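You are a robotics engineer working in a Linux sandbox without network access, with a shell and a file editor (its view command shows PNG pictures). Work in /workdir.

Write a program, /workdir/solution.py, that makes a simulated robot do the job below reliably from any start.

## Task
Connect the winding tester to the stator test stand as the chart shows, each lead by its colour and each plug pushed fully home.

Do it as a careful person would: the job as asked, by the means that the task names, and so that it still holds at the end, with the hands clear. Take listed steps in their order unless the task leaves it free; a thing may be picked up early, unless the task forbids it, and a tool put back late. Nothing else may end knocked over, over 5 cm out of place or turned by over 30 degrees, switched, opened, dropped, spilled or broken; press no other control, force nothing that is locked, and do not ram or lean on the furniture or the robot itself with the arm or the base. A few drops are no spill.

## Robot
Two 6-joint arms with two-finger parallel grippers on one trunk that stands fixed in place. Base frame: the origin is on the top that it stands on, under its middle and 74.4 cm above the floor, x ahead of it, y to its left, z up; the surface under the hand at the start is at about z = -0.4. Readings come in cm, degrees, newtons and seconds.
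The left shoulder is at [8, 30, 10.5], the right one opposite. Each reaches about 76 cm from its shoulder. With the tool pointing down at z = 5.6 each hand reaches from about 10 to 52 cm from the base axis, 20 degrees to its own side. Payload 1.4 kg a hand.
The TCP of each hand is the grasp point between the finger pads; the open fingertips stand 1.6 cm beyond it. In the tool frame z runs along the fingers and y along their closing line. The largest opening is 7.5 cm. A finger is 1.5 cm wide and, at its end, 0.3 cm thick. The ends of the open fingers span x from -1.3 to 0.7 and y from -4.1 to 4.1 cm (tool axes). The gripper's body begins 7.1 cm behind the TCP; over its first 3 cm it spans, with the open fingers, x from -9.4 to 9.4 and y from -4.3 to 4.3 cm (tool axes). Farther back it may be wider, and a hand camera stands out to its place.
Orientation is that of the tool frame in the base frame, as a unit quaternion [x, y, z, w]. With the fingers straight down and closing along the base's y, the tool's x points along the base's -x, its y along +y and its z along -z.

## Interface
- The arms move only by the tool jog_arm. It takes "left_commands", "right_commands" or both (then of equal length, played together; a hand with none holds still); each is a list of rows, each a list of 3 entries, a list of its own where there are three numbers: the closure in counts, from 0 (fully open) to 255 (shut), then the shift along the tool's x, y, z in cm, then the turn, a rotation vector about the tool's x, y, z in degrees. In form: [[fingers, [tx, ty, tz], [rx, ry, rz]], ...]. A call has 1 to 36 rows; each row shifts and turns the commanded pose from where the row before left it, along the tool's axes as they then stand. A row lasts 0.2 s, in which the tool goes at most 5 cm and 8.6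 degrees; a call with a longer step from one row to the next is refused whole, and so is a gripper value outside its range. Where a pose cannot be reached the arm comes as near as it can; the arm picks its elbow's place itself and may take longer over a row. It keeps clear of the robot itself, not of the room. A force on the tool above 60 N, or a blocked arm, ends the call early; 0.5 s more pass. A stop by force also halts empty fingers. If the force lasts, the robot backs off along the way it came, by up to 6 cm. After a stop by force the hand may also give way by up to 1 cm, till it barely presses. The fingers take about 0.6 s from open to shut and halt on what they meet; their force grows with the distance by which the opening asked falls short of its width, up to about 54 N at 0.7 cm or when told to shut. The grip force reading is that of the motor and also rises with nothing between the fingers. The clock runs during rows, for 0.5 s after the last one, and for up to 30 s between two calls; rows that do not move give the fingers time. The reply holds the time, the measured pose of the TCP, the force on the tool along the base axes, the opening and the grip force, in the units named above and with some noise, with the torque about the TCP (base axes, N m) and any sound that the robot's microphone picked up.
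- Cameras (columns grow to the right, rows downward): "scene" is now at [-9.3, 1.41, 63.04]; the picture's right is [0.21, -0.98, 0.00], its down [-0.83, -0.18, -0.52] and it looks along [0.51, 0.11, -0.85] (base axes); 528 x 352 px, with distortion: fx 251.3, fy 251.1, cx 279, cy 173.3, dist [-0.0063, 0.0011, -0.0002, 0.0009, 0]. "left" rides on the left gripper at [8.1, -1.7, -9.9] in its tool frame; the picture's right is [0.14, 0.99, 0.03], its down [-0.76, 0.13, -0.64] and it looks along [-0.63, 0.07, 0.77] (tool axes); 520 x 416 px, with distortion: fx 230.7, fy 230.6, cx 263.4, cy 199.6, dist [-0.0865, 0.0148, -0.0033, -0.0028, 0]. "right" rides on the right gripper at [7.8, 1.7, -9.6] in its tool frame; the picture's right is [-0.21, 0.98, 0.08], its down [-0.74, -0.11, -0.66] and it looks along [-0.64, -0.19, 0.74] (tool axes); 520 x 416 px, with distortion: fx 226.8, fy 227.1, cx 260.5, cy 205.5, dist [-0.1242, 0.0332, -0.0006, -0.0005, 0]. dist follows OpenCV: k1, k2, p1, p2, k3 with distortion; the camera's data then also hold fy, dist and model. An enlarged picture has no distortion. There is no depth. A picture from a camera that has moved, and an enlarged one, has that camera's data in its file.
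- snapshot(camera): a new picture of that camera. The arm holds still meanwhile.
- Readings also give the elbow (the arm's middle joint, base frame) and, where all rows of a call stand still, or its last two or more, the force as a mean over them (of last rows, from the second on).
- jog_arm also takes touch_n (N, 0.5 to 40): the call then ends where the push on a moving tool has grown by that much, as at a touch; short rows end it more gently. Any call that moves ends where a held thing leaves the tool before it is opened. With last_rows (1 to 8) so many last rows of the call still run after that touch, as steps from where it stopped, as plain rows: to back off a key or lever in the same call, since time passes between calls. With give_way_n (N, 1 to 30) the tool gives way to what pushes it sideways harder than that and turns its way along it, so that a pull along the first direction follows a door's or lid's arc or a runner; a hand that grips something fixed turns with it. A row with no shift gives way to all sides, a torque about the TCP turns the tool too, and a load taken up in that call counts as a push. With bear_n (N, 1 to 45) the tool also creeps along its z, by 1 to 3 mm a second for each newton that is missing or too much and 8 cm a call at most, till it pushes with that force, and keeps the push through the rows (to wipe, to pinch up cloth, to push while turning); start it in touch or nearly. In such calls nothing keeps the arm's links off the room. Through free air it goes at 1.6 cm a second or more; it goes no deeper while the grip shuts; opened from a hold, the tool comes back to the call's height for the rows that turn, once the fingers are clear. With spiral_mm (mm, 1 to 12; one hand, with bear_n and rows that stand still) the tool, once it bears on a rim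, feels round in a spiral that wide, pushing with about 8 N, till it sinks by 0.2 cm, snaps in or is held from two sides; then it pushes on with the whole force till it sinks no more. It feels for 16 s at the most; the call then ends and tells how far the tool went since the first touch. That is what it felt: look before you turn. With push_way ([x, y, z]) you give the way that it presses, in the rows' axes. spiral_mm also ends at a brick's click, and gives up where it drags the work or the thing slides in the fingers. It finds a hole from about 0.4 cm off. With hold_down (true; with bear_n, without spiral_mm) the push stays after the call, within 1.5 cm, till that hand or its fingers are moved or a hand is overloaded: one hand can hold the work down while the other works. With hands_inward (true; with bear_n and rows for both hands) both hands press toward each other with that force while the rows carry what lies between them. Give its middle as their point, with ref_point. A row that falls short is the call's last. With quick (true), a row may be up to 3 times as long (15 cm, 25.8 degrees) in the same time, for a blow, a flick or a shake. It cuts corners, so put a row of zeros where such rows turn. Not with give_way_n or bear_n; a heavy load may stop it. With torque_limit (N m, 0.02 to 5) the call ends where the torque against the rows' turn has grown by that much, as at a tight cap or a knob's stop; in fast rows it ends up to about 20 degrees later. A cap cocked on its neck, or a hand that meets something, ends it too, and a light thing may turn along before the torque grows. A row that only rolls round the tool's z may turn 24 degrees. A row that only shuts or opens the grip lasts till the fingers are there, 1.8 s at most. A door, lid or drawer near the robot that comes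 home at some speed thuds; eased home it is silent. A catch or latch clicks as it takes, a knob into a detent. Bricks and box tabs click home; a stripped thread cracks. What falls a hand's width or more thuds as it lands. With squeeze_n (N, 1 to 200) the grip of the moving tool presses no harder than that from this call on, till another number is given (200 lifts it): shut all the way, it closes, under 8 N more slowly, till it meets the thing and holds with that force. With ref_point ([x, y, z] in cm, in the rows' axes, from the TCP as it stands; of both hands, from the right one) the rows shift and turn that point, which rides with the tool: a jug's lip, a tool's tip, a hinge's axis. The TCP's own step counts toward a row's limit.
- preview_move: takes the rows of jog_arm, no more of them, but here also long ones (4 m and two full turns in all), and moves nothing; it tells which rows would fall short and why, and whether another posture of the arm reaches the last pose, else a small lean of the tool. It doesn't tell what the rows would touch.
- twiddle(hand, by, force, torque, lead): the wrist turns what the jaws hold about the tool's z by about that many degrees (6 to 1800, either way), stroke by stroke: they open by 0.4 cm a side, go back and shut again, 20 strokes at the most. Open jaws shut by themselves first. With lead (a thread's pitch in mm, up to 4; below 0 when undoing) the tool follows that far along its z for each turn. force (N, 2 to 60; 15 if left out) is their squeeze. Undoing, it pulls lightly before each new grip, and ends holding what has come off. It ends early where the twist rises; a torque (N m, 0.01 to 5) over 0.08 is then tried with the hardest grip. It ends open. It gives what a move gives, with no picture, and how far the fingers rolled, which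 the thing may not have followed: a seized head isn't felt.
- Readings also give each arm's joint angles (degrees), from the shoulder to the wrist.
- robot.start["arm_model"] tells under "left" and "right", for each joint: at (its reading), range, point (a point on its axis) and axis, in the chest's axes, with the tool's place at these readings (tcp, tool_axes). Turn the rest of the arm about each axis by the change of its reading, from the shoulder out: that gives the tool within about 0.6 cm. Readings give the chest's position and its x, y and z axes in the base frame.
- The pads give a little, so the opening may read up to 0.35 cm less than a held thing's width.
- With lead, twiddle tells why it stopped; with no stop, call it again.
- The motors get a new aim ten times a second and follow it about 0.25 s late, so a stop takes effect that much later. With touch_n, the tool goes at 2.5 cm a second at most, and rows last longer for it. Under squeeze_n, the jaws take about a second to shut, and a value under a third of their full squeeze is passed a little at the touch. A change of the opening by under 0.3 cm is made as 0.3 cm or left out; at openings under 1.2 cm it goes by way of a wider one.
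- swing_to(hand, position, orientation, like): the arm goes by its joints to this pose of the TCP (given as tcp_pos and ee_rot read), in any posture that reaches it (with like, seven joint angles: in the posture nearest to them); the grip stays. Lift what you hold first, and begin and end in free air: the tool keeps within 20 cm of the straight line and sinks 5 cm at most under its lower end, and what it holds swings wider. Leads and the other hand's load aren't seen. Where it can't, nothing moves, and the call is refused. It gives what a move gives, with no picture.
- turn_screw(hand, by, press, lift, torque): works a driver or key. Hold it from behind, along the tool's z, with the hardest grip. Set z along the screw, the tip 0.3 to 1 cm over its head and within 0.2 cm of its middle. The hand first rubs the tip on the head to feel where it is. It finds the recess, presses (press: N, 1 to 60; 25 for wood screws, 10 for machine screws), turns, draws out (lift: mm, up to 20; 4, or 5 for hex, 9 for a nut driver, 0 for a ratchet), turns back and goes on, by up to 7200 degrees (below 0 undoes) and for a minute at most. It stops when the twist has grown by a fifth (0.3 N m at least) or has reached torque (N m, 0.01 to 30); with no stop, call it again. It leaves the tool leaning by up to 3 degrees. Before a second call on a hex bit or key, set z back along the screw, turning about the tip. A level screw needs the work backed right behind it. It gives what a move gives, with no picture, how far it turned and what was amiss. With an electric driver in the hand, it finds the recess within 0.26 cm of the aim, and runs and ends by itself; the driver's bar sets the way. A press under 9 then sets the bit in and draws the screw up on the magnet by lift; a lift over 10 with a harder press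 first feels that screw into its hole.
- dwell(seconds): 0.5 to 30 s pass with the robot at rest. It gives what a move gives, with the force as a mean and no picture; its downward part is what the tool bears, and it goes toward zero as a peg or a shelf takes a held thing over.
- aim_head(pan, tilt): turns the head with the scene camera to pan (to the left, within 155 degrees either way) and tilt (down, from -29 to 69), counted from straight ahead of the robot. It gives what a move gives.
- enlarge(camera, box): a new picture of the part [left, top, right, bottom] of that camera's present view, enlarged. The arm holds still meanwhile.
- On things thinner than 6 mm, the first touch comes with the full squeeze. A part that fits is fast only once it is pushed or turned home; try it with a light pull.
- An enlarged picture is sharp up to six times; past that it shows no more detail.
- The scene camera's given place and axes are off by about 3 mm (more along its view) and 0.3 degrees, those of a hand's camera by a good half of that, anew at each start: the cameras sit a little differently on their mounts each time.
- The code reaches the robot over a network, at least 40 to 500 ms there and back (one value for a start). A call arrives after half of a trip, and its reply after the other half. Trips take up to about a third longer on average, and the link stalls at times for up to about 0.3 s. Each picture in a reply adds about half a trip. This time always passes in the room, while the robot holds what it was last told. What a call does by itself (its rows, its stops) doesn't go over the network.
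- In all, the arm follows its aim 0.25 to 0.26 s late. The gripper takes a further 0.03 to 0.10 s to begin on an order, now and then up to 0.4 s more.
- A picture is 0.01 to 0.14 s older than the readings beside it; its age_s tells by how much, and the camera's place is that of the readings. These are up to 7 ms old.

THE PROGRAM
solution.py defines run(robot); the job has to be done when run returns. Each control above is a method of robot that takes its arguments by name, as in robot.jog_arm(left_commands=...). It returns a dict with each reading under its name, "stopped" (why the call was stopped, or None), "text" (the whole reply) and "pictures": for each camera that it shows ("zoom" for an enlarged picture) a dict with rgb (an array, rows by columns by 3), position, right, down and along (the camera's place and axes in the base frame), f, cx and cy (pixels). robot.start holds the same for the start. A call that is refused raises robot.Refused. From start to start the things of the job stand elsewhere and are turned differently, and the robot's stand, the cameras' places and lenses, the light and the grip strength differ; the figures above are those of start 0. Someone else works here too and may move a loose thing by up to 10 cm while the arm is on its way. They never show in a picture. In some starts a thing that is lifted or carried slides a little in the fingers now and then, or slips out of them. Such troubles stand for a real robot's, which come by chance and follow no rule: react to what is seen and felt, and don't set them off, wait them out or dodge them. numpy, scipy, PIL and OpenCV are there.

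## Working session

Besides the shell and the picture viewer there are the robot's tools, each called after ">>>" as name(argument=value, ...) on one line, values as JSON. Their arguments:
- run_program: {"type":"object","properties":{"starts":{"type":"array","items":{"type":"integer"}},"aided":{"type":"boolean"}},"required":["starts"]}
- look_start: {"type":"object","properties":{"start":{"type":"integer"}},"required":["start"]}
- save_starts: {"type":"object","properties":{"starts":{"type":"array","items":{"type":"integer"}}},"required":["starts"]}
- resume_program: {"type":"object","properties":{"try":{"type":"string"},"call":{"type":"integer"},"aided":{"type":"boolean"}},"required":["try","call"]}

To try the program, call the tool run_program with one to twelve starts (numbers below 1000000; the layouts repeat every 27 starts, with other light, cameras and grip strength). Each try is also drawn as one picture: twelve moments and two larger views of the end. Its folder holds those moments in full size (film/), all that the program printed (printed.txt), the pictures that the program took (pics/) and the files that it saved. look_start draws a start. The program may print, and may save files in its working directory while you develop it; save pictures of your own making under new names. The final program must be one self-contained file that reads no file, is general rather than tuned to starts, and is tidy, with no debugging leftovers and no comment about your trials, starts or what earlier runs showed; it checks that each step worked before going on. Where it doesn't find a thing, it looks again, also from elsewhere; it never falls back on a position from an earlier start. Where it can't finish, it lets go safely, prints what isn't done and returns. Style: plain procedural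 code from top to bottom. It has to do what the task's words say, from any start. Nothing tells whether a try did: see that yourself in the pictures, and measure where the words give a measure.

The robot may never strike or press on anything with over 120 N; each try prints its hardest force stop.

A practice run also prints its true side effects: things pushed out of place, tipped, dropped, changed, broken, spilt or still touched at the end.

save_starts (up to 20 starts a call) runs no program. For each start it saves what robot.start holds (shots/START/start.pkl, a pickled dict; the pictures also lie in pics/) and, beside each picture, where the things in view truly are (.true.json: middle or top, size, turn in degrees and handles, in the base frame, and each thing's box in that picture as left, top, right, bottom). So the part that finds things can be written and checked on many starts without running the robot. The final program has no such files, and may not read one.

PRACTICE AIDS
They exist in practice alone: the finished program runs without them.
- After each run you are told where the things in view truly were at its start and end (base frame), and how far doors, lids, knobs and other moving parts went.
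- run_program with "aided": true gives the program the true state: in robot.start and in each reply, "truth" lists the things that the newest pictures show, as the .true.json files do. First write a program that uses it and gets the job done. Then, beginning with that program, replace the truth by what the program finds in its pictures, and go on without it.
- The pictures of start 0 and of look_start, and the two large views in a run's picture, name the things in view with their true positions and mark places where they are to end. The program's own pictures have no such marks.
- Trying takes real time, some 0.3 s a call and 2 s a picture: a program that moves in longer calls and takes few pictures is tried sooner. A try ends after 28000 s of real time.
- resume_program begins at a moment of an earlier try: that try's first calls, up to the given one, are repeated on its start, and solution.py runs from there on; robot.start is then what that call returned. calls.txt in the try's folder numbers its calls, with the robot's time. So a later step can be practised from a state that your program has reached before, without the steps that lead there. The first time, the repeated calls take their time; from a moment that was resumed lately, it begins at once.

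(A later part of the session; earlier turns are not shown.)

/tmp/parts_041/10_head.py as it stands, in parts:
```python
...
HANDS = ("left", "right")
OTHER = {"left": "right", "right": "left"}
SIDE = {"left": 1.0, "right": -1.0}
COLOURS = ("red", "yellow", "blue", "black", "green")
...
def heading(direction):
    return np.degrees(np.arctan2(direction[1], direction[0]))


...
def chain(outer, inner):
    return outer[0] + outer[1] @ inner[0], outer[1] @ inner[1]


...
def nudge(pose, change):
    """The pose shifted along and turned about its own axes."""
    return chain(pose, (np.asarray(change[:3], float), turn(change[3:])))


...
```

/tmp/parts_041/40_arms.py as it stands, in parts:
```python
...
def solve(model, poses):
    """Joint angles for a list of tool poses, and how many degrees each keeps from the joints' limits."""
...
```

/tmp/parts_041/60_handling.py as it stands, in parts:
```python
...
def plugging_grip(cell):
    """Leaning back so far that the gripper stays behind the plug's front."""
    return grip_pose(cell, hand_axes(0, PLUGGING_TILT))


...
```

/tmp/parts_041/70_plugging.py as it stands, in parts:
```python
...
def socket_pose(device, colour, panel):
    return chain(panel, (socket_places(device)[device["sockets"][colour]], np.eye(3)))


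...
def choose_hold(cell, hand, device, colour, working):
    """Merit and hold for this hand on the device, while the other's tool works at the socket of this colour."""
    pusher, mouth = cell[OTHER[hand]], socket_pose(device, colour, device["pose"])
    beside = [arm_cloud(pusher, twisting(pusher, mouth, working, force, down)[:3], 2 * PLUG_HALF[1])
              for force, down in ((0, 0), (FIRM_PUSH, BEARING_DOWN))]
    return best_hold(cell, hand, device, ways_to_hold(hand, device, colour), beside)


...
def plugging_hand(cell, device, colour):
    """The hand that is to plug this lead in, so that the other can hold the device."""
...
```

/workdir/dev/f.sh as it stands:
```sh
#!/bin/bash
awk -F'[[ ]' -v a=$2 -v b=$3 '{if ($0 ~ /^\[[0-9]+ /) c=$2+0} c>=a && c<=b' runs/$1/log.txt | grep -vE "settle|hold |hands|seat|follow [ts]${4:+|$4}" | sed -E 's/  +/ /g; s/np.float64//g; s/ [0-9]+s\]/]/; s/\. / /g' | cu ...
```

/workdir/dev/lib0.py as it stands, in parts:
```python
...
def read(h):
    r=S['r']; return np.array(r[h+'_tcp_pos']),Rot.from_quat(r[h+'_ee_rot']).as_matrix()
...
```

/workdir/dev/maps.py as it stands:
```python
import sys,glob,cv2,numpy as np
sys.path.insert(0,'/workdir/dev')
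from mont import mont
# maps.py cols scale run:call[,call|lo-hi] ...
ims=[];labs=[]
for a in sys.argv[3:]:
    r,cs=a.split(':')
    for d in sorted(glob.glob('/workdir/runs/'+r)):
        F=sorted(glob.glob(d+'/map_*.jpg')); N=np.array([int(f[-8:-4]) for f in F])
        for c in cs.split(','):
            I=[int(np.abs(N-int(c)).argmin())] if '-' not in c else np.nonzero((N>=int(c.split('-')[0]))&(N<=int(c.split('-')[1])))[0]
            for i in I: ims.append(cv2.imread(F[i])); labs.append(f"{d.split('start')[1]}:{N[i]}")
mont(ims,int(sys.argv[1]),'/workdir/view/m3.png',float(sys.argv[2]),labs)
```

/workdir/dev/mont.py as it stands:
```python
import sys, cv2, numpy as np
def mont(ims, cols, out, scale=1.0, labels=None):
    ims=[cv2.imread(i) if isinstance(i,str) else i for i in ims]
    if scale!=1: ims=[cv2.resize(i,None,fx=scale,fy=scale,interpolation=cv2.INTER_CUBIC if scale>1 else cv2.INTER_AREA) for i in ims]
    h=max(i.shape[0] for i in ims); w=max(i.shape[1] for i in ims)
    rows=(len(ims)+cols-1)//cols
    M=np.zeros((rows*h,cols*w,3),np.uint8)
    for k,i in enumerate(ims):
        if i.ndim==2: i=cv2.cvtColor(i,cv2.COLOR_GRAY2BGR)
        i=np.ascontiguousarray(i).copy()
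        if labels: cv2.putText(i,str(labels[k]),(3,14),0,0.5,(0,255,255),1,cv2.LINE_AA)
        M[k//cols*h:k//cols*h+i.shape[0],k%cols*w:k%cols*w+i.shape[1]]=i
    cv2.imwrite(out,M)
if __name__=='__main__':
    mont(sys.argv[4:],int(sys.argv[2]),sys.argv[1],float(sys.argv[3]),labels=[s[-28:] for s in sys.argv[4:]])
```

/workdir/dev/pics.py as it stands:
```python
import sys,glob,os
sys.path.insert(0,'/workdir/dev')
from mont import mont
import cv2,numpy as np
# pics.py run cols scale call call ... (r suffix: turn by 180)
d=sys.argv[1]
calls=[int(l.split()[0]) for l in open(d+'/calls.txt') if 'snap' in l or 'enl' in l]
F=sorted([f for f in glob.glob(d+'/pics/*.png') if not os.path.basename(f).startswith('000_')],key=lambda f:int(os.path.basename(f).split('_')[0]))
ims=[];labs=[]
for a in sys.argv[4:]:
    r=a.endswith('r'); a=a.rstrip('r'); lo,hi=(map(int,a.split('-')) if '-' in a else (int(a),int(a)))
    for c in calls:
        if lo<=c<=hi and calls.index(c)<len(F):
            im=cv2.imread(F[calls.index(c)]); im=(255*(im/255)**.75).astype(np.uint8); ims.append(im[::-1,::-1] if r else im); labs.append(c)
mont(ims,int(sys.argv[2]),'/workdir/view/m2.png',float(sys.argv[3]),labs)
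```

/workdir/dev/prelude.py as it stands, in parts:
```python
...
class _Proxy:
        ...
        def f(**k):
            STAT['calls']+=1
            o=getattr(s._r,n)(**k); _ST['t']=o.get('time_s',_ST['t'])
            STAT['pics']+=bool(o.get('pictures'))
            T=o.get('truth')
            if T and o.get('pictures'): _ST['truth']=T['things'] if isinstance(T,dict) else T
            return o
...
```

```bash
cd /workdir && cat dev/pre.py; cat > /tmp/t20.py <<'EOF'
exec(open('/workdir/dev/pre.py').read())
import os
VERB[0]=False
L={}
for d in sorted(glob.glob('runs/0[2-4]*_start*')):
    if int(d[5:8])<23: continue
    C=sorted(glob.glob(f'{d}/cell_*.pkl'),key=lambda f:int(f.split('_')[-1][:-4]))
    if C and not any(x['plugged'] for x in pickle.load(open(C[0],'rb'))['devices'].values()): L[int(d.split('start')[1])%27]=C[0]
pickle.dump(L,open('/tmp/layouts.pkl','wb'))
for k in sorted(L):
    c=pickle.load(open(L[k],'rb'))
    print(k,L[k][5:16],*[f"{n[0]} {d['pose'][0][:2].round(1)} {heading(d['pose'][1][:,0]):.0f}" for n,d in sorted(c['devices'].items())])
print(c['left']['model']['range'], c['left']['model']['points'])
EOF
python3 /tmp/t20.py
```

```text
import pickle,sys,json,os,glob,time
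sys.path.insert(0,'/workdir/dev')
import numpy as np, cv2
from mont import mont
np.set_printoptions(precision=2,suppress=True,linewidth=200)
STAT={}; VERB=[True]; KEPT=[]
def note(*a):
    if VERB[0]: print(*a)
def keep(kind,**k): KEPT.append(dict(k,kind=kind))
for f in sorted(glob.glob('/workdir/parts/*.py')): exec(compile(open(f).read(),f,'exec'))
def bgr(im): return np.ascontiguousarray(np.clip(im,0,255).astype(np.uint8)[...,::-1])
def draw_fit(k,size=240,span=3.2,gain=1.0):
    v=k['view']; c=project(v,k['pose'][0]); per=v['f'][0]/((k['pose'][0]-v['pose'][0])@v['pose'][1][:,2]); z=size/(2*span*per)
    M=np.array([[z,0,size/2-z*c[0]],[0,z,size/2-z*c[1]]])
    im=bgr(255*(np.clip(cv2.warpAffine(v['image'],M,(size,size),flags=cv2.INTER_CUBIC),0,255)/255)**gain); T=lambda p:tuple(((np.asarray(p)*z+M[:,2])*16).round().astype(int).tolist())
    pts,_=outline(v,k['pose'],plug_cloud(k['scale']))
    for p in project(v,place(k['pose'],pts)): cv2.circle(im,T(p),8,(255,255,255),-1,cv2.LINE_AA,4)
    for p,w in zip(k['edges'],k['weight']):
        if w>.3: cv2.circle(im,T(p),8,(255,0,255),-1,cv2.LINE_AA,4)
    cv2.circle(im,T(project(v,place(k['pose'],[(PLUG_HALF[0]+PIN_LENGTH)*k['scale'],0,0]))),32,(255,255,0),1,cv2.LINE_AA,4)
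    return im
def load_run(d):
    K=pickle.load(open(d+'/kept.pkl','rb'))
    return K
def pic_file(d,i):
    return sorted([f for f in glob.glob(d+'/pics/*.png') if not os.path.basename(f).startswith('000_')],key=lambda f:int(os.path.basename(f).split('_')[0]))[i-1+int(os.environ.get('OFF',0))]
def with_image(d,v):
    if 'image' not in v: v['image']=cv2.imread(pic_file(d,v['id']))[...,::-1].astype(np.float32)
    return v
def keep_map(image): pass
def checkpoint(cell): pass
def amend(**k): KEPT[-1].update(k)

def pic_view(f):
    j=json.load(open(f[:-4]+'.json')); j['rgb']=cv2.imread(f)[...,::-1]; return as_view(j)
def call_pics(d):
    calls=[int(l.split()[0]) for l in open(d+'/calls.txt') if 'snap' in l or 'enl' in l]
    F=sorted([f for f in glob.glob(d+'/pics/*.png') if not os.path.basename(f).startswith('000_')],key=lambda f:int(os.path.basename(f).split('_')[0]))
    return dict(zip(calls,F[int(os.environ.get('OFF',0)):]))
def cell_at(d,call):
    C=sorted(glob.glob(d+'/cell_*.pkl'),key=lambda f:int(f.split('_')[-1][:-4]))
    return pickle.load(open(([f for f in C if int(f.split('_')[-1][:-4])>=call] or C[-1:])[0],'rb'))
def remap(d,call):
    global scan_bench,keep_map
    call=min((int(f[-8:-4]) for f in glob.glob(d+'/map_*.jpg')),key=lambda c:abs(c-call))
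    P=call_pics(d); cell=cell_at(d,call); got=[]
    scan_bench=lambda cell:[pic_view(P[c]) for c in range(call-5,call+1)]; keep_map=got.append
    map_leads(cell); return cell,got[0]
0 041_start27 s [ 40.9 -20.1] -6 t [47.4 12.7] -18
1 035_start28 s [ 49.3 -16. ] 10 t [43.3 11.1] 3
2 035_start29 s [ 42.2 -15.2] -7 t [50.1 15.4] -12
3 041_start57 s [ 40.8 -23.3] -12 t [44.9  3.4] 1
4 039_start31 s [ 47.2 -21.1] 4 t [43.   7.3] 13
5 035_start32 s [ 42.1 -11.9] -3 t [45.8 21.8] -10
6 039_start33 s [ 40.8 -25.6] 3 t [44.1  2.8] -0
7 035_start34 s [ 42.2 -11.4] -9 t [45.8 18.8] -11
8 041_start35 s [ 39.4 -20. ] -20 t [44.4  7.9] -8
9 035_start36 s [ 49.4 -15.9] 15 t [44.  11.2] 14
10 039_start37 s [ 41.3 -14.8] -11 t [45.5 11.7] -2
11 035_start38 s [ 42.2 -14.5] 13 t [45.5 17.6] -3
12 039_start39 s [ 42.8 -26.3] -8 t [45.1  4.5] -10
13 035_start40 s [ 44.  -14.5] -14 t [47.2 10.5] -9
14 039_start41 s [ 38.7 -26.5] -2 t [45.7  1.1] -12
15 039_start69 s [ 44.  -25.9] 14 t [47.1  8.4] -16
16 036_start43 s [ 44.6 -21.9] 17 t [44.1  7.8] 7
17 039_start44 s [ 42.2 -25.8] -11 t [50.7 11.9] -28
18 041_start45 s [ 45.1 -24. ] -2 t [46.4  5.9] -5
19 039_start46 s [ 39.  -26.8] -11 t [45.   4.1] -7
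20 041_start47 s [ 40.  -24.8] 3 t [45.  10.3] -4
21 040_start48 s [ 43.9 -18.9] -13 t [47.1  7.2] -6
22 041_start49 s [ 40.7 -23.8] -24 t [47.6  3.7] -9
23 041_start50 s [ 47.5 -15.3] -4 t [43.6 12.7] -10
24 041_start51 s [ 38.8 -23.9] 2 t [45.3  7.3] -6
25 041_start52 s [ 39.1 -27.2] 4 t [43.3  4. ] -12
26 041_start53 s [ 40.7 -15.1] -15 t [46.1 11.8] -0
[[-148.  173.]
 [ -88.  118.]
 [  24.  175.]
 [ -88.   88.]
 [   2.  178.]
 [-118.  118.]] [[ 6.   29.98  6.39]
 [ 8.   29.96 10.48]
 [19.28 29.87 34.35]
 [44.48 29.65 35.49]
 [48.36 29.62 28.06]
 [44.37 29.62 24.56]]
```

```bash
cd /workdir && cat > /tmp/t21.py <<'EOF'
exec(open('/workdir/dev/pre.py').read())
VERB[0]=False
L=pickle.load(open('/tmp/layouts.pkl','rb'))
for k in map(int,sys.argv[1:]):
    cell=pickle.load(open(L[k],'rb')); dev=cell['devices']['stand']; o=[]
    for colour in sorted(COLOURS,key=dev['sockets'].get):
        hand=plugging_hand(cell,dev,colour); mouth=socket_pose(dev,colour,dev['pose'])
        def test(hand,roll):
            j=chain(nudge(mouth,[-2,0,0,roll,0,0]),plugging_grip(cell)); q,room=solve(cell[hand]['fitted'],[j])
            if room[0]<2: return 'x'
            e,h=choose_hold(cell,OTHER[hand],dev,colour,j)
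            return ('P' if h['opening'] else 'p') if h else '-'
        r=test(hand,0)
        if r in 'Pp': o.append(f"{dev['sockets'][colour]}{hand[0]}{r}"); continue
        o.append(f"{dev['sockets'][colour]}{hand[0]} "+' '.join(h[0]+':'+''.join(test(h,-SIDE[h]*roll) for roll in (0,15,30,45)) for h in HANDS))
    print(k,' | '.join(o),flush=True)
EOF
time (python3 /tmp/t21.py $(seq 0 13) > /tmp/a.txt & python3 /tmp/t21.py $(seq 14 26) > /tmp/b.txt; wait); cat /tmp/a.txt /tmp/b.txt
```

```text
0 0lP | 1lP | 2rp | 3rP | 4rP
1 0lp | 1r l:pppp r:-ppp | 2rp | 3rp | 4rP
2 0lP | 1lP | 2lP | 3rP | 4rP
3 0lP | 1r l:PPPP r:---p | 2r l:xPPP r:-pPP | 3rp | 4rP
4 0r l:pppp r:--pp | 1rp | 2rp | 3rP | 4rP
5 0lP | 1lP | 2rp | 3rP | 4rP
6 0r l:pppp r:---p | 1r l:xppp r:-ppP | 2rp | 3rP | 4rP
7 0lP | 1lP | 2rp | 3rP | 4rP
8 0lP | 1lP | 2lP | 3rP | 4rP
9 0lp | 1r l:xppp r:-ppp | 2rp | 3rP | 4rP
10 0lP | 1lP | 2rp | 3rp | 4rP
11 0lp | 1rp | 2rp | 3rP | 4rP
12 0r l:PPPP r:---- | 1r l:xPPP r:--PP | 2r l:xxPP r:-PPP | 3rP | 4rP
13 0lP | 1lP | 2rp | 3rp | 4rP
14 0r l:PPPP r:---- | 1r l:xPPP r:-ppp | 2rp | 3rP | 4rP
15 0rp | 1rp | 2rP | 3rP | 4rP
16 0rp | 1rp | 2rp | 3rP | 4rP
17 0rp | 1rp | 2rp | 3rP | 4rP
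18 0r l:PPPP r:---- | 1r l:xPPP r:--pP | 2rp | 3rP | 4rP
19 0lP | 1r l:xPPP r:-pPP | 2rp | 3rP | 4rP
20 0rp | 1rp | 2rP | 3rP | 4rP
21 0lP | 1lP | 2r l:PPPP r:-ppP | 3r l:xPPP r:-PPP | 4rP
22 0lP | 1r l:PPPP r:---P | 2r l:PPPP r:-PPP | 3rP | 4rP
23 0lP | 1lP | 2rp | 3rp | 4rP
24 0rp | 1rp | 2rp | 3rP | 4rP
25 0r l:xppp r:--pp | 1r l:xppp r:-pPP | 2rp | 3rP | 4rP
26 0lP | 1lP | 2rp | 3rp | 4rP
real	3m8.484s
user	5m41.688s
sys	0m0.658s
```

```bash
cd /workdir && dev/f.sh 041_start49 760 850 "drive|sight|travel|line|candidate" | head -40; echo; dev/f.sh 041_start35 1609 1703 "drive|sight|travel|line|candidate" | head -40; python3 dev/pics.py runs/041_start49 4 0.7 786 790 801 803 809 819 
```

```text
[760] == PLUG black stand right right direct
[770] rel [-0.12 -0.08 0.33] 40.69 [0.8, 1.8, 4.4]
[780] held black [ 0.21 -0.01 0.02] 0.53 [ 0.13 -0.02 -0.06]
[780] pitch -0.10 6.91 8.79
[780] sits True 0.13 -0.06 0.21
[785] FED black stand right [-0.85 -0 0.1 ]
[788] PUSH black stand 5 [ 0.37 -0.07 0.05] [ 0.75 -0.74 2.84] [-1 -0.7 -4.5] first [ 0.28 -0.06 0.02]
[788] !! slid 5 0.90
[790] PUSH black stand 5 [ 0.34 -0.07 0.06] [ 0.88 -0.76 3.26] [-1.3 -0.8 -4.9] first [ 0.28 -0.06 0.02]
[790] !! slid 5 1.10
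[791] miss stuck 5
[800] FED black stand right [-0.85 -0 0.1 ]
[803] PUSH black stand 5 [1.09 0.03 0.03] [ 0.18 -0.45 -1.87] [-0.8 -1 0.6] first [ 0.22 -0.05 0.02]
[804] !! stuck 4
[809] PUSH black stand 4 [ 0.23 -0.07 0 ] [ 1.4 -0.55 7.18] [-1.3 0.1 -7.6] first [1.05 0.02 0.03]
[809] !! slid 4 1.40
[811] PUSH black stand 3 [ 0.29 -0.06 -0.01] [ 0.56 -0.22 1.89] [-0.8 -0.8 -2.3] first [1.05 0.02 0.03]
[811] !! slid 3 0.60
[813] PUSH black stand 2 [ 2.1 0.38 -0.18] [-1.38 0.14 -8.02] [-0.8 0.9 7.9] first [1.05 0.02 0.03]
[815] PUSH black stand 2 [ 1.88 0.18 -0.13] [ 0.31 0.11 -0.54] [-1.6 0.5 0.7] first [1.05 0.02 0.03]
[817] PUSH black stand 2 [ 1.86 0.18 -0.15] [ 0.01 0.01 -0.01] [-1.5 0.7 0.3] first [1.05 0.02 0.03]
[819] PUSH black stand 2 [ 1.85 0.17 -0.16] [ 0 -0 -0.01] [-1.5 0.8 0.1] first [1.05 0.02 0.03]
[820] !! stuck 2
[820] PLUGGED black stand False
[823] SETBACK black
[832] #### ROUND 15 {'tester': {'red': 'home', 'blue': 'home', 'black': 'home'}, 'stand': {'red': 'short', 'blue': 'short', 'black': 'short'}}
[832] == AGAIN black stand short
[845] gentle -1.30 28.90
[845] PLUGGED black stand False
[848] SETBACK black

[1609] == PLUG green stand right right fwd
[1620] gentle -0.02 7.00
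[1620] rel [-0.45 0.01 0.4 ] 13.92 [-1.0, -0.1, 0.1]
[1621] !! slip -3.30
[1626] spot [ 38 -12 0.46] 90.00 0.77 0.68
[1636] pivot 13.83 37.15 pad [-0.12 0.07 0.4 ] grip 3.80 1.35
[1638] parted 1.60 1.58 0.90
[1639] rel [-0.45 -0 0.76] 40.64 [-0.9, -0.8, 0.1]
[1640] held green [ 0.36 0.03 -0.02] 0.69 [-0.36 -0.08 0.46]
[1640] pitch -7.20 1.07 1.81
[1640] sits True -0.54 0.41 -6.84
[1653] held green [ 0.24 -0.04 -0.05] 0.71 [-0.78 -0.01 0.46]
[1653] pitch 8.90 6.42 19.62
[1653] sits True -0.55 0.55 2.06
[1662] FED green stand right [-0.85 -0 0.1 ]
[1665] PUSH green stand 5 [0.93 0.12 0.1 ] [ 0.32 0.02 -0.9 ] [-0.8 -1.2 0.5] first [ 0.09 -0.04 -0.34]
[1666] !! stuck 4
[1669] pinch [0.16 0.17 0.15]
[1670] touch (array([0.16, 0.17, 0.15]), array([-0.1, 0 , -1 ]))
[1673] bear 5.00 [-1.54 -0.14 -0.94] [-2.0, 1.1, 15.8]
[1675] PUSH green stand 5 [ 0.95 0.04 -0.05] [ 0.33 0.08 -0.91] [-1.7 0.1 0.5] first [ 0.64 0.13 -0.07]
[1677] PUSH green stand 5 [ 0.86 -0.42 -1.52] [-0.1 0.01 0.1 ] [-2.4 3 -0.3] first [ 0.64 0.13 -0.07]
[1688] !! slipped 5
[1691] PLUGGED green stand False
[1694] SETBACK green
[1703] #### ROUND 25 {'tester': {'blue': 'home', 'red': 'home', 'black': 'home', 'yellow': 'home', 'green': 'home'}, 'stand': {'blue': 'home', 'red': 'home', 'black': 'ho
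[1703] == AGAIN green stand short
```

View /workdir/view/m2.png

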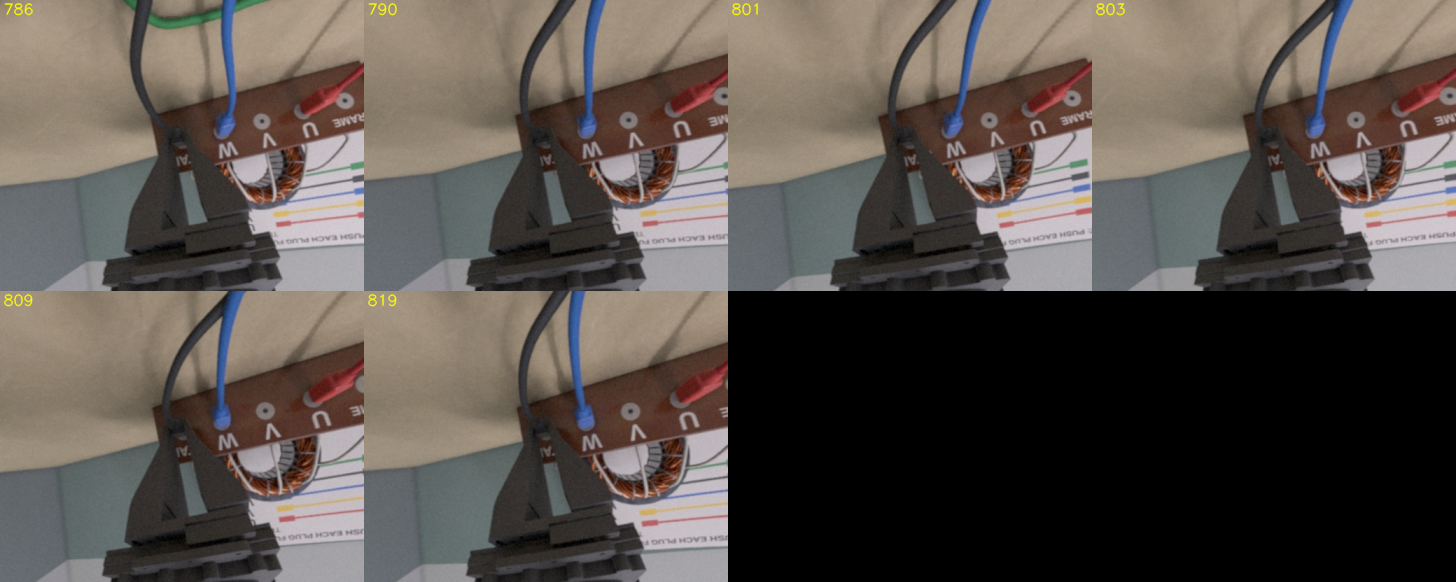

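```bash
cd /workdir && sed -n '/^def socket_places/,/^def find_socket/p;/^def measure_panel/,$p' parts/20_panels.py | grep -v "^$" | head -150
```

```text
def socket_places(device):
    return np.outer(np.arange(2, -3, -1) * SOCKET_PITCH * device["scale"], [0, 1, 0])
def panel_pose(cell, x, y, yaw, scale):
    return np.array([x, y, cell["table"] + SOCKET_HEIGHT * scale]), turn([0, 0, yaw])
def find_socket_rows(cell, views):
def measure_panel(cell, device, view):
    """Refines a device's pose in a close picture and keeps its print. False if it doesn't fit."""
    for _ in range(3):
        grid = panel_grid(device)
        image = blur(resample(view, place(device["pose"], grid))[0], 1.0)
        discs = [disc_centre(image, guess, DISC_RADIUS * device["scale"] * PRINT_RES)
                 for guess in panel_pixels(grid, socket_places(device))]
        centres = np.array([np.r_[0, grid[0, 0, 1:] - centre / PRINT_RES] for centre, _ in discs])
        seen = project(view, place(device["pose"], centres))
        def misfit(guess):
            sockets = place(panel_pose(cell, *guess), socket_places({"scale": guess[3]}))
            return (project(view, sockets) - seen).ravel()
        fit = least_squares(misfit, [*device["pose"][0][:2], heading(device["pose"][1][:, 0]), device["scale"]])
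        device.update(pose=panel_pose(cell, *fit.x), scale=fit.x[3])
    grid = panel_grid(device)
    image, inside = resample(view, place(device["pose"], grid))
    note("panel", device["kind"], fit.x, np.abs(fit.fun).max(), max(d[1] for d in discs))  #DBG
    if np.abs(fit.fun).max() > 1.0 or max(unround for _, unround in discs) > 0.8:
        return False
    sockets = panel_pixels(grid, socket_places(device)).round().astype(int)
    allowed = np.zeros(image.shape[:2], np.uint8)
    allowed[22:-22, 22:-22] = inside[22:-22, 22:-22] > 16
    for socket in sockets:
        cv2.circle(allowed, socket.tolist(), 24, 0, -1)
    corners = cv2.goodFeaturesToTrack(blur(image.mean(-1), 1.5), 70, 0.02, 13, mask=allowed, blockSize=15)
    marks = [(*socket, 22) for socket in sockets] + [(*corner, 14) for corner in corners[:, 0].astype(int)]
    device.update(print=image, marks=marks)
    return True
def match_scores(image, device, mark, reach):
    """Correlation of one patch of the print with a picture of the panel that has a margin of reach."""
    column, row, half = mark
    rows, columns = device["print"].shape[:2]
    top, bottom = max(row - half, 0), min(row + half + 1, rows)
    left, right = max(column - half, 0), min(column + half + 1, columns)
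    return cv2.matchTemplate(image[top:bottom + 2 * reach, left:right + 2 * reach],
                             blur(device["print"], 1.0)[top:bottom, left:right], cv2.TM_CCOEFF_NORMED)
def match_marks(device, view, camera, reach):
    """For each mark of the print: its place on the panel and its correlation round where it should show."""
    image, inside = resample({**view, "pose": camera}, panel_grid(device, reach / PRINT_RES))
    image[inside < 0] = image.mean((0, 1))
    image = blur(image, 1.0) + np.indices(image.shape).sum(0).astype(np.float32) % 2
    grid = panel_grid(device)
    return (np.array([grid[row, column] for column, row, _ in device["marks"]]),
            np.array([match_scores(image, device, mark, reach) for mark in device["marks"]]))
def fit_camera(view, camera, expected, points, shifts, noise):
    """The camera pose that explains marks seen shifted on the panel, held loosely to the expected one."""
    seen = project({**view, "pose": camera}, points - np.c_[np.zeros(len(shifts)), shifts] / PRINT_RES)
    per_cm = view["f"][0] / np.linalg.norm(points - camera[0], axis=1, keepdims=True)
    def misfit(change):
        pose = nudge(camera, change)
        error = (project({**view, "pose": pose}, points) - seen) / per_cm / noise
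        return np.r_[error.ravel(), gap(expected[0], pose) / expected[1]]
    fit = least_squares(misfit, np.zeros(6), loss="soft_l1")
    fit = least_squares(misfit, fit.x, loss="cauchy", f_scale=1.5)
    return nudge(camera, fit.x), np.linalg.norm(fit.fun[:-6].reshape(-1, 2), axis=1) * noise
def locate_camera(device, view, doubt):
    """Pose of a hand's camera in the panel's frame, found from the print, or None.
    doubt is how many degrees the view's own pose may be off."""
    camera = chain(invert(device["pose"]), view["pose"])
    expected = camera, np.r_[[5.0] * 3, [doubt] * 3]
    reach = 90
    points, scores = match_marks(device, view, camera, reach)
    votes = ndimage.maximum_filter(np.clip(scores - 0.55, 0, 1) ** 2, (1, 7, 7))[:, ::2, ::2]
    spread = -(points - points.mean(0))[:, 1:] * PRINT_RES
    best = 0, None
    for slant, stretch in itertools.product(np.arange(-5, 6) * 0.025, np.arange(-3, 4) * 0.03):
        shifts = stretch * spread + slant * spread[:, ::-1] * [-1, 1]
        total = sum(np.roll(vote, -np.round(shift[::-1] / 2).astype(int), (0, 1))
                    for vote, shift in zip(votes, shifts))
        if total.max() > best[0]:
            best = total.max(), shifts + 2 * np.array(np.unravel_index(total.argmax(), total.shape))[::-1] - reach
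    if best[1] is None:
        return None
    camera, _ = fit_camera(view, camera, expected, points, best[1], 0.5)
    for reach, noise in ((12, 0.08), (6, 0.03), (4, 0.02)):
        points, scores = match_marks(device, view, camera, reach)
        kept, shifts = [], []
        for point, score in zip(points, scores):
            row, column = np.unravel_index(score.argmax(), score.shape)
            if score.max() > 0.78 and 0 < row < 2 * reach and 0 < column < 2 * reach:
                kept.append(point)
                shifts.append([column - reach + peak_offset(*score[row, column - 1:column + 2]),
                               row - reach + peak_offset(*score[row - 1:row + 2, column])])
        if len(kept) < 5:
            return None
        camera, errors = fit_camera(view, camera, expected, np.array(kept), np.array(shifts), noise)
    good = np.array(kept)[errors < 0.09]
    STAT.update(marks=len(points), kept=len(kept), good=len(good), med=round(float(np.median(errors)), 3))  #DBG
    return camera if len(good) >= max(5, 0.6 * len(kept)) and np.ptp(good[:, 1]) > 3.5 else None
```

```bash
cd /workdir && dev/f.sh 041_start57 287 390 "drive|travel|line|candidate|grip " | cut -c1-130| head -50; python3 dev/maps.py 3 0.45 041_start57:285,350,363,1408,1472,1505,1542,1578,1662
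```

```text
[287] == PLUG green stand left left fwd
[289] sight green 2.00 0 0 off [0.29 0.1 0.45] [-0.35 -1.4 0.51] 0.89
[293] sight green 0.80 0 0 off [-0.12 -0.01 0.08] [-0.2 -1.24 0.02] 0.89
[297] sight green 0.50 0 0 off [-0.06 0.48 -0.03] [ 0.38 -1.67 0.11] 0.85
[297] rel [-0.24 -0.36 1.03] 41.95 [-3.8, 3.0, -1.3]
[301] spot [ 34 -24 0.64] -90.00 0.96 1.00
[312] parted 1.66 1.48 0.60
[313] rel [-0.24 0 0.9 ] 41.65 [3.5, -3.9, 2.1]
[314] held green [0.61 0.36 0.19] 0.79 [-0.4 -0.36 0.37]
[314] held green [0.01 0 0.34] 0.22 [ 0.2 -0 0.23]
[314] pitch 1.30 7.16 14.42
[314] sits True 0.23 0.22 0.65
[326] held green [ 0.53 0.35 -0.14] 0.82 [-0.3 -0.35 0.36]
[326] held green [-1.28 0.01 0.33] 0.36 [ 1.51 -0.01 -0.11]
[326] pitch -1.10 4.03 6.76
[326] sits True 1.49 -0.08 -0.45
[326] !! not held
[326] spot [ 32 -24 0.64] -90.00 1.04 0.95
[326] !! laid
[341] SETBACK green
[350] #### ROUND 3 {'tester': {'green': 'home'}, 'stand': {}}
[351] ready? [1 0.34] 2.54
[352] == PLUG green stand left left direct
[354] sight green 2.00 0 0 off [ 0.37 -0.45 0.18] [-13.18 -1.79 4.47] 0.34
[354] sight green 2.00 30 0 off [ 1.06 -0.33 0.05] [0.85 9.87 8.34] 0.70
[354] sight green 2.00 -30 0 off [ 0.4 -0.45 0.17] [-13.35 -1.61 4.58] 0.34
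[354] sight green 2.00 0 15 off [ 0.74 -0.35 0.05] [-0.27 2.27 7.58] 0.45
[354] sight green 2.00 0 -15 off [ 0.69 -0.48 0.52] [-6.96 1.04 -0.25] 0.45
[354] TAKE FAILED unseen
[354] SETBACK green
[363] #### ROUND 4 {'tester': {'green': 'home'}, 'stand': {}}
[364] ready? [1 0.34] 2.54
[365] == PLUG green stand left left fwd
[367] sight green 2.00 0 0 off [0.41 0.47 0.41] [-1.25 0.62 -0.18] 0.45
[367] sight green 2.00 30 0 off [0.64 0.53 0.33] [-0.72 1.17 0.8 ] 0.45
[367] sight green 2.00 -30 0 off [0.4 0.47 0.41] [-1.27 0.56 -0.24] 0.45
[367] sight green 2.00 0 15 off [0.49 0.36 0.65] [-0.98 12.45 6.28] 0.75
[367] sight green 2.00 0 -15 off [-0.03 0.42 0.63] [-0.33 2.11 -4.38] 0.44
[367] TAKE FAILED unseen
[367] SETBACK green
[376] == TUG green left [28 -1 1.]
[381] !! tugged 2.85
```

View /workdir/view/m3.png

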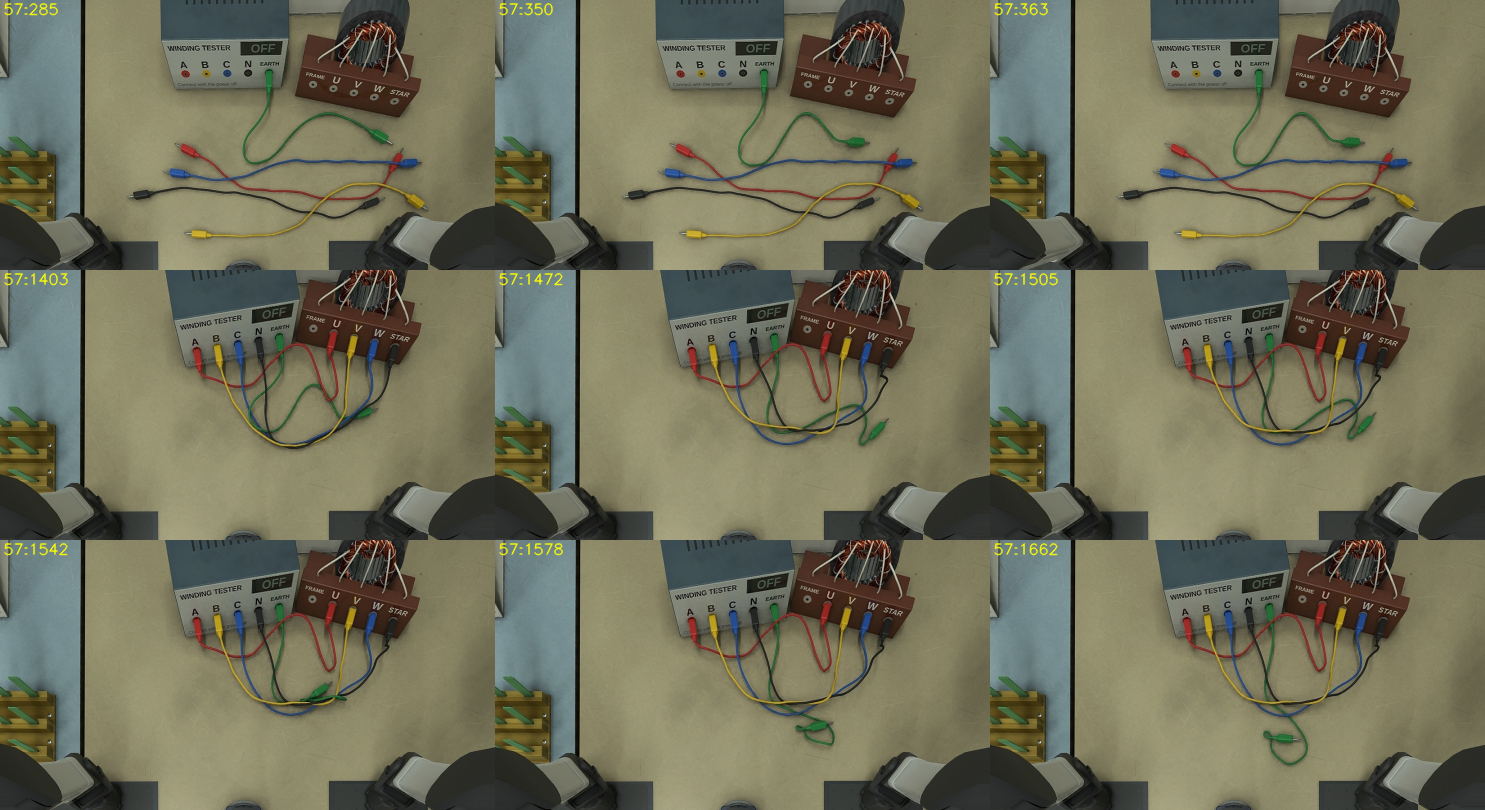

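```bash
cd /workdir && cat > /tmp/t22.py <<'EOF'
import glob,re,sys
import numpy as np
for d in sorted(glob.glob('runs/041_start*')):
    L=open(d+'/log.txt').read().splitlines()
    H=[(int(l[1:].split()[0]),l) for l in L if re.match(r'\[\d+ \d+s\] held ',l)]
    o=[]
    for (c,a),(c2,b) in zip(H,H[1:]):
        if c==c2:
            f=lambda l:(re.search(r'held (\w+) \[([^]]*)\] ([\d.]+)',l).groups())
            A,B=f(a),f(b); o.append(f"{c}{A[0][:3]} y{float(A[1].split()[1]):.2f} q{A[2]}>{B[2]}")
    print(d[9:],' | '.join(o))
print()
for d in sorted(glob.glob('runs/041_start*')+glob.glob('runs/039_start*')):
    L=open(d+'/log.txt').read().splitlines(); W=[]
    for i,l in enumerate(L):
        if '] rel ' in l:
            piv=any('parted' in x for x in L[i-3:i])
            s=[x for x in L[max(i-8,0):i] if 'sight' in x]
            nxt=[x for x in (L[i-1:i] if piv else L[i:i+4]) if ' drive ' in x]
            roll=max(((float(x.split()[-1]),float(re.findall(r'\[([^]]*)\]',x)[-1].split()[0])) for x in s),default=(0,0))
            if nxt: W.append((l[1:].split()[0],float(nxt[0].split()[-1]),piv,roll))
    m=np.median([w[1] for w in W])
    print(d[5:],len(W),m,' '.join(f"{c}{'P' if p else ''}:{w-m:.2f}({r[1]:.0f},{r[0]:.1f})" for c,w,p,r in W if w-m>0.1 or abs(r[1])>12))
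EOF
python3 /tmp/t22.py
```

```text
start27 92gre y0.35 q0.31>0.17
start35 363blu y0.26 q0.46>0.44 | 835bla y-0.30 q0.35>0.16 | 938bla y0.45 q0.41>0.35
start45 
start47 
start49 710bla y-0.16 q0.29>0.32
start50 
start51 517bla y-0.10 q0.47>0.41
start52 
start53 91gre y0.39 q0.80>0.28 | 103gre y0.37 q0.83>0.25 | 409blu y0.44 q0.52>0.25 | 447blu y0.38 q0.75>0.21 | 554bla y0.36 q0.55>0.28 | 634bla y0.10 q0.43>0.38 | 709red y0.39 q0.78>0.35 | 754red y0.36 q0.81>0.26 | 944red y0.35 q0.77>0.26 | 954red y0.36 q0.80>0.23 | 1106yel y0.37 q0.83>0.17 | 1164yel y0.37 q0.76>0.31
start57 314gre y0.36 q0.79>0.22 | 326gre y0.35 q0.82>0.36 | 421red y0.40 q0.83>0.30 | 459red y0.34 q0.82>0.31 | 723blu y0.39 q0.68>0.30 | 764blu y0.34 q0.73>0.20 | 1095bla y0.37 q0.46>0.42 | 1312yel y0.35 q0.79>0.26 | 1688gre y0.36 q0.80>0.23

039_start31 16 1.36 301:0.00(-27,0.9)
039_start33 16 1.33 
039_start37 21 1.32 353:0.45(-31,0.9) 359:-0.02(-29,0.9) 847:0.11(-0,0.9)
039_start39 21 1.25 713:0.00(-17,0.9)
039_start41 18 1.33 
039_start44 23 1.25 760:0.24(2,0.8)
039_start45 42 1.33 78:0.11(1,0.9) 137:0.34(22,0.9) 142:0.30(21,0.8) 180:0.38(21,0.9) 186:0.15(21,0.9) 242:0.30(19,0.9) 248:0.34(19,0.8) 288:0.00(19,0.9) 1167:0.23(-6,0.7) 1173:0.23(17,0.8) 1179:0.00(-19,0.4) 1248:0.49(-29,0.7) 1254:0.42(-30,0.7) 1260:0.27(-30,0.8) 1285:0.42(-21,0.7) 1291:0.34(-30,0.8) 1297:0.23(-27,0.8) 1343:0.30(19,0.9) 1349:-0.04(19,0.8)
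039_start46 20 1.31 
039_start57 58 1.63 325:0.11(-21,0.9) 329:0.07(-22,0.8) 498:0.18(31,0.9) 504:0.18(31,0.8) 510:0.07(30,0.8) 548:0.18(33,0.9) 554:0.07(34,0.8) 592:0.22(34,0.9) 598:0.07(34,0.9) 637:0.22(-42,0.9) 642:0.22(30,0.8) 648:-0.26(31,0.8) 1313:0.22(40,0.8) 1319:0.33(40,0.8) 1325:0.22(41,0.9) 1356:0.29(37,0.8) 1362:0.37(37,0.8) 1368:0.15(-47,0.9) 1402:0.22(38,0.9) 1408:0.22(40,0.9) 1414:0.22(39,0.8) 1464:0.22(-41,0.8) 1469:0.26(-41,0.8) 1474:0.22(44,0.8) 1504:0.26(-42,0.9) 1509:0.22(-42,0.9) 1515:0.11(-41,0.9) 1550:0.11(-22,0.9) 1554:-0.11(-22,0.9) 1614:-0.11(-20,0.9) 1618:-0.15(-20,0.9) 1687:0.00(22,0.9) 1692:0.07(23,0.8) 1730:-0.19(17,0.9)
039_start69 21 1.28 144:0.11(-0,0.9) 292P:0.49(0,0.0)
041_start27 22 1.3 91P:0.46(0,0.0) 925:0.10(19,0.9)
041_start35 35 1.32 722:0.40(-17,0.8) 1746:0.03(-25,0.8)
041_start45 31 1.25 69:0.08(36,0.9) 283:0.00(-22,0.9) 298P:0.42(0,0.0) 324:0.42(-28,0.9) 358:0.00(-28,0.9) 397:0.50(-28,0.9) 435:0.50(-33,0.9) 1115:0.16(-26,0.9) 1162:0.00(-15,0.9)
041_start47 20 1.22 278:0.11(-1,0.9) 621:0.14(3,0.9)
041_start49 22 1.23 72:0.14(1,0.9) 691:0.17(-1,0.6) 709P:0.55(0,0.0) 734:0.44(31,0.8) 1141:0.14(-0,0.9)
041_start50 19 1.2 
041_start51 17 1.2 
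041_start52 24 1.27 625:0.03(-14,0.8)
041_start53 24 1.29 75:0.11(-1,0.9) 188:0.43(-30,0.7) 226:0.04(-17,0.6) 392:0.15(-1,0.9)
041_start57 32 1.29 126:0.26(-0,0.9) 297:0.15(-0,0.9) 530:0.26(-0,0.7) 1421:0.04(-12,0.6) 1484:0.00(-22,0.9) 1516:0.04(-13,0.7) 1554:0.41(26,0.7) 1590:0.49(-28,0.8) 1639:0.34(-14,0.8)
```

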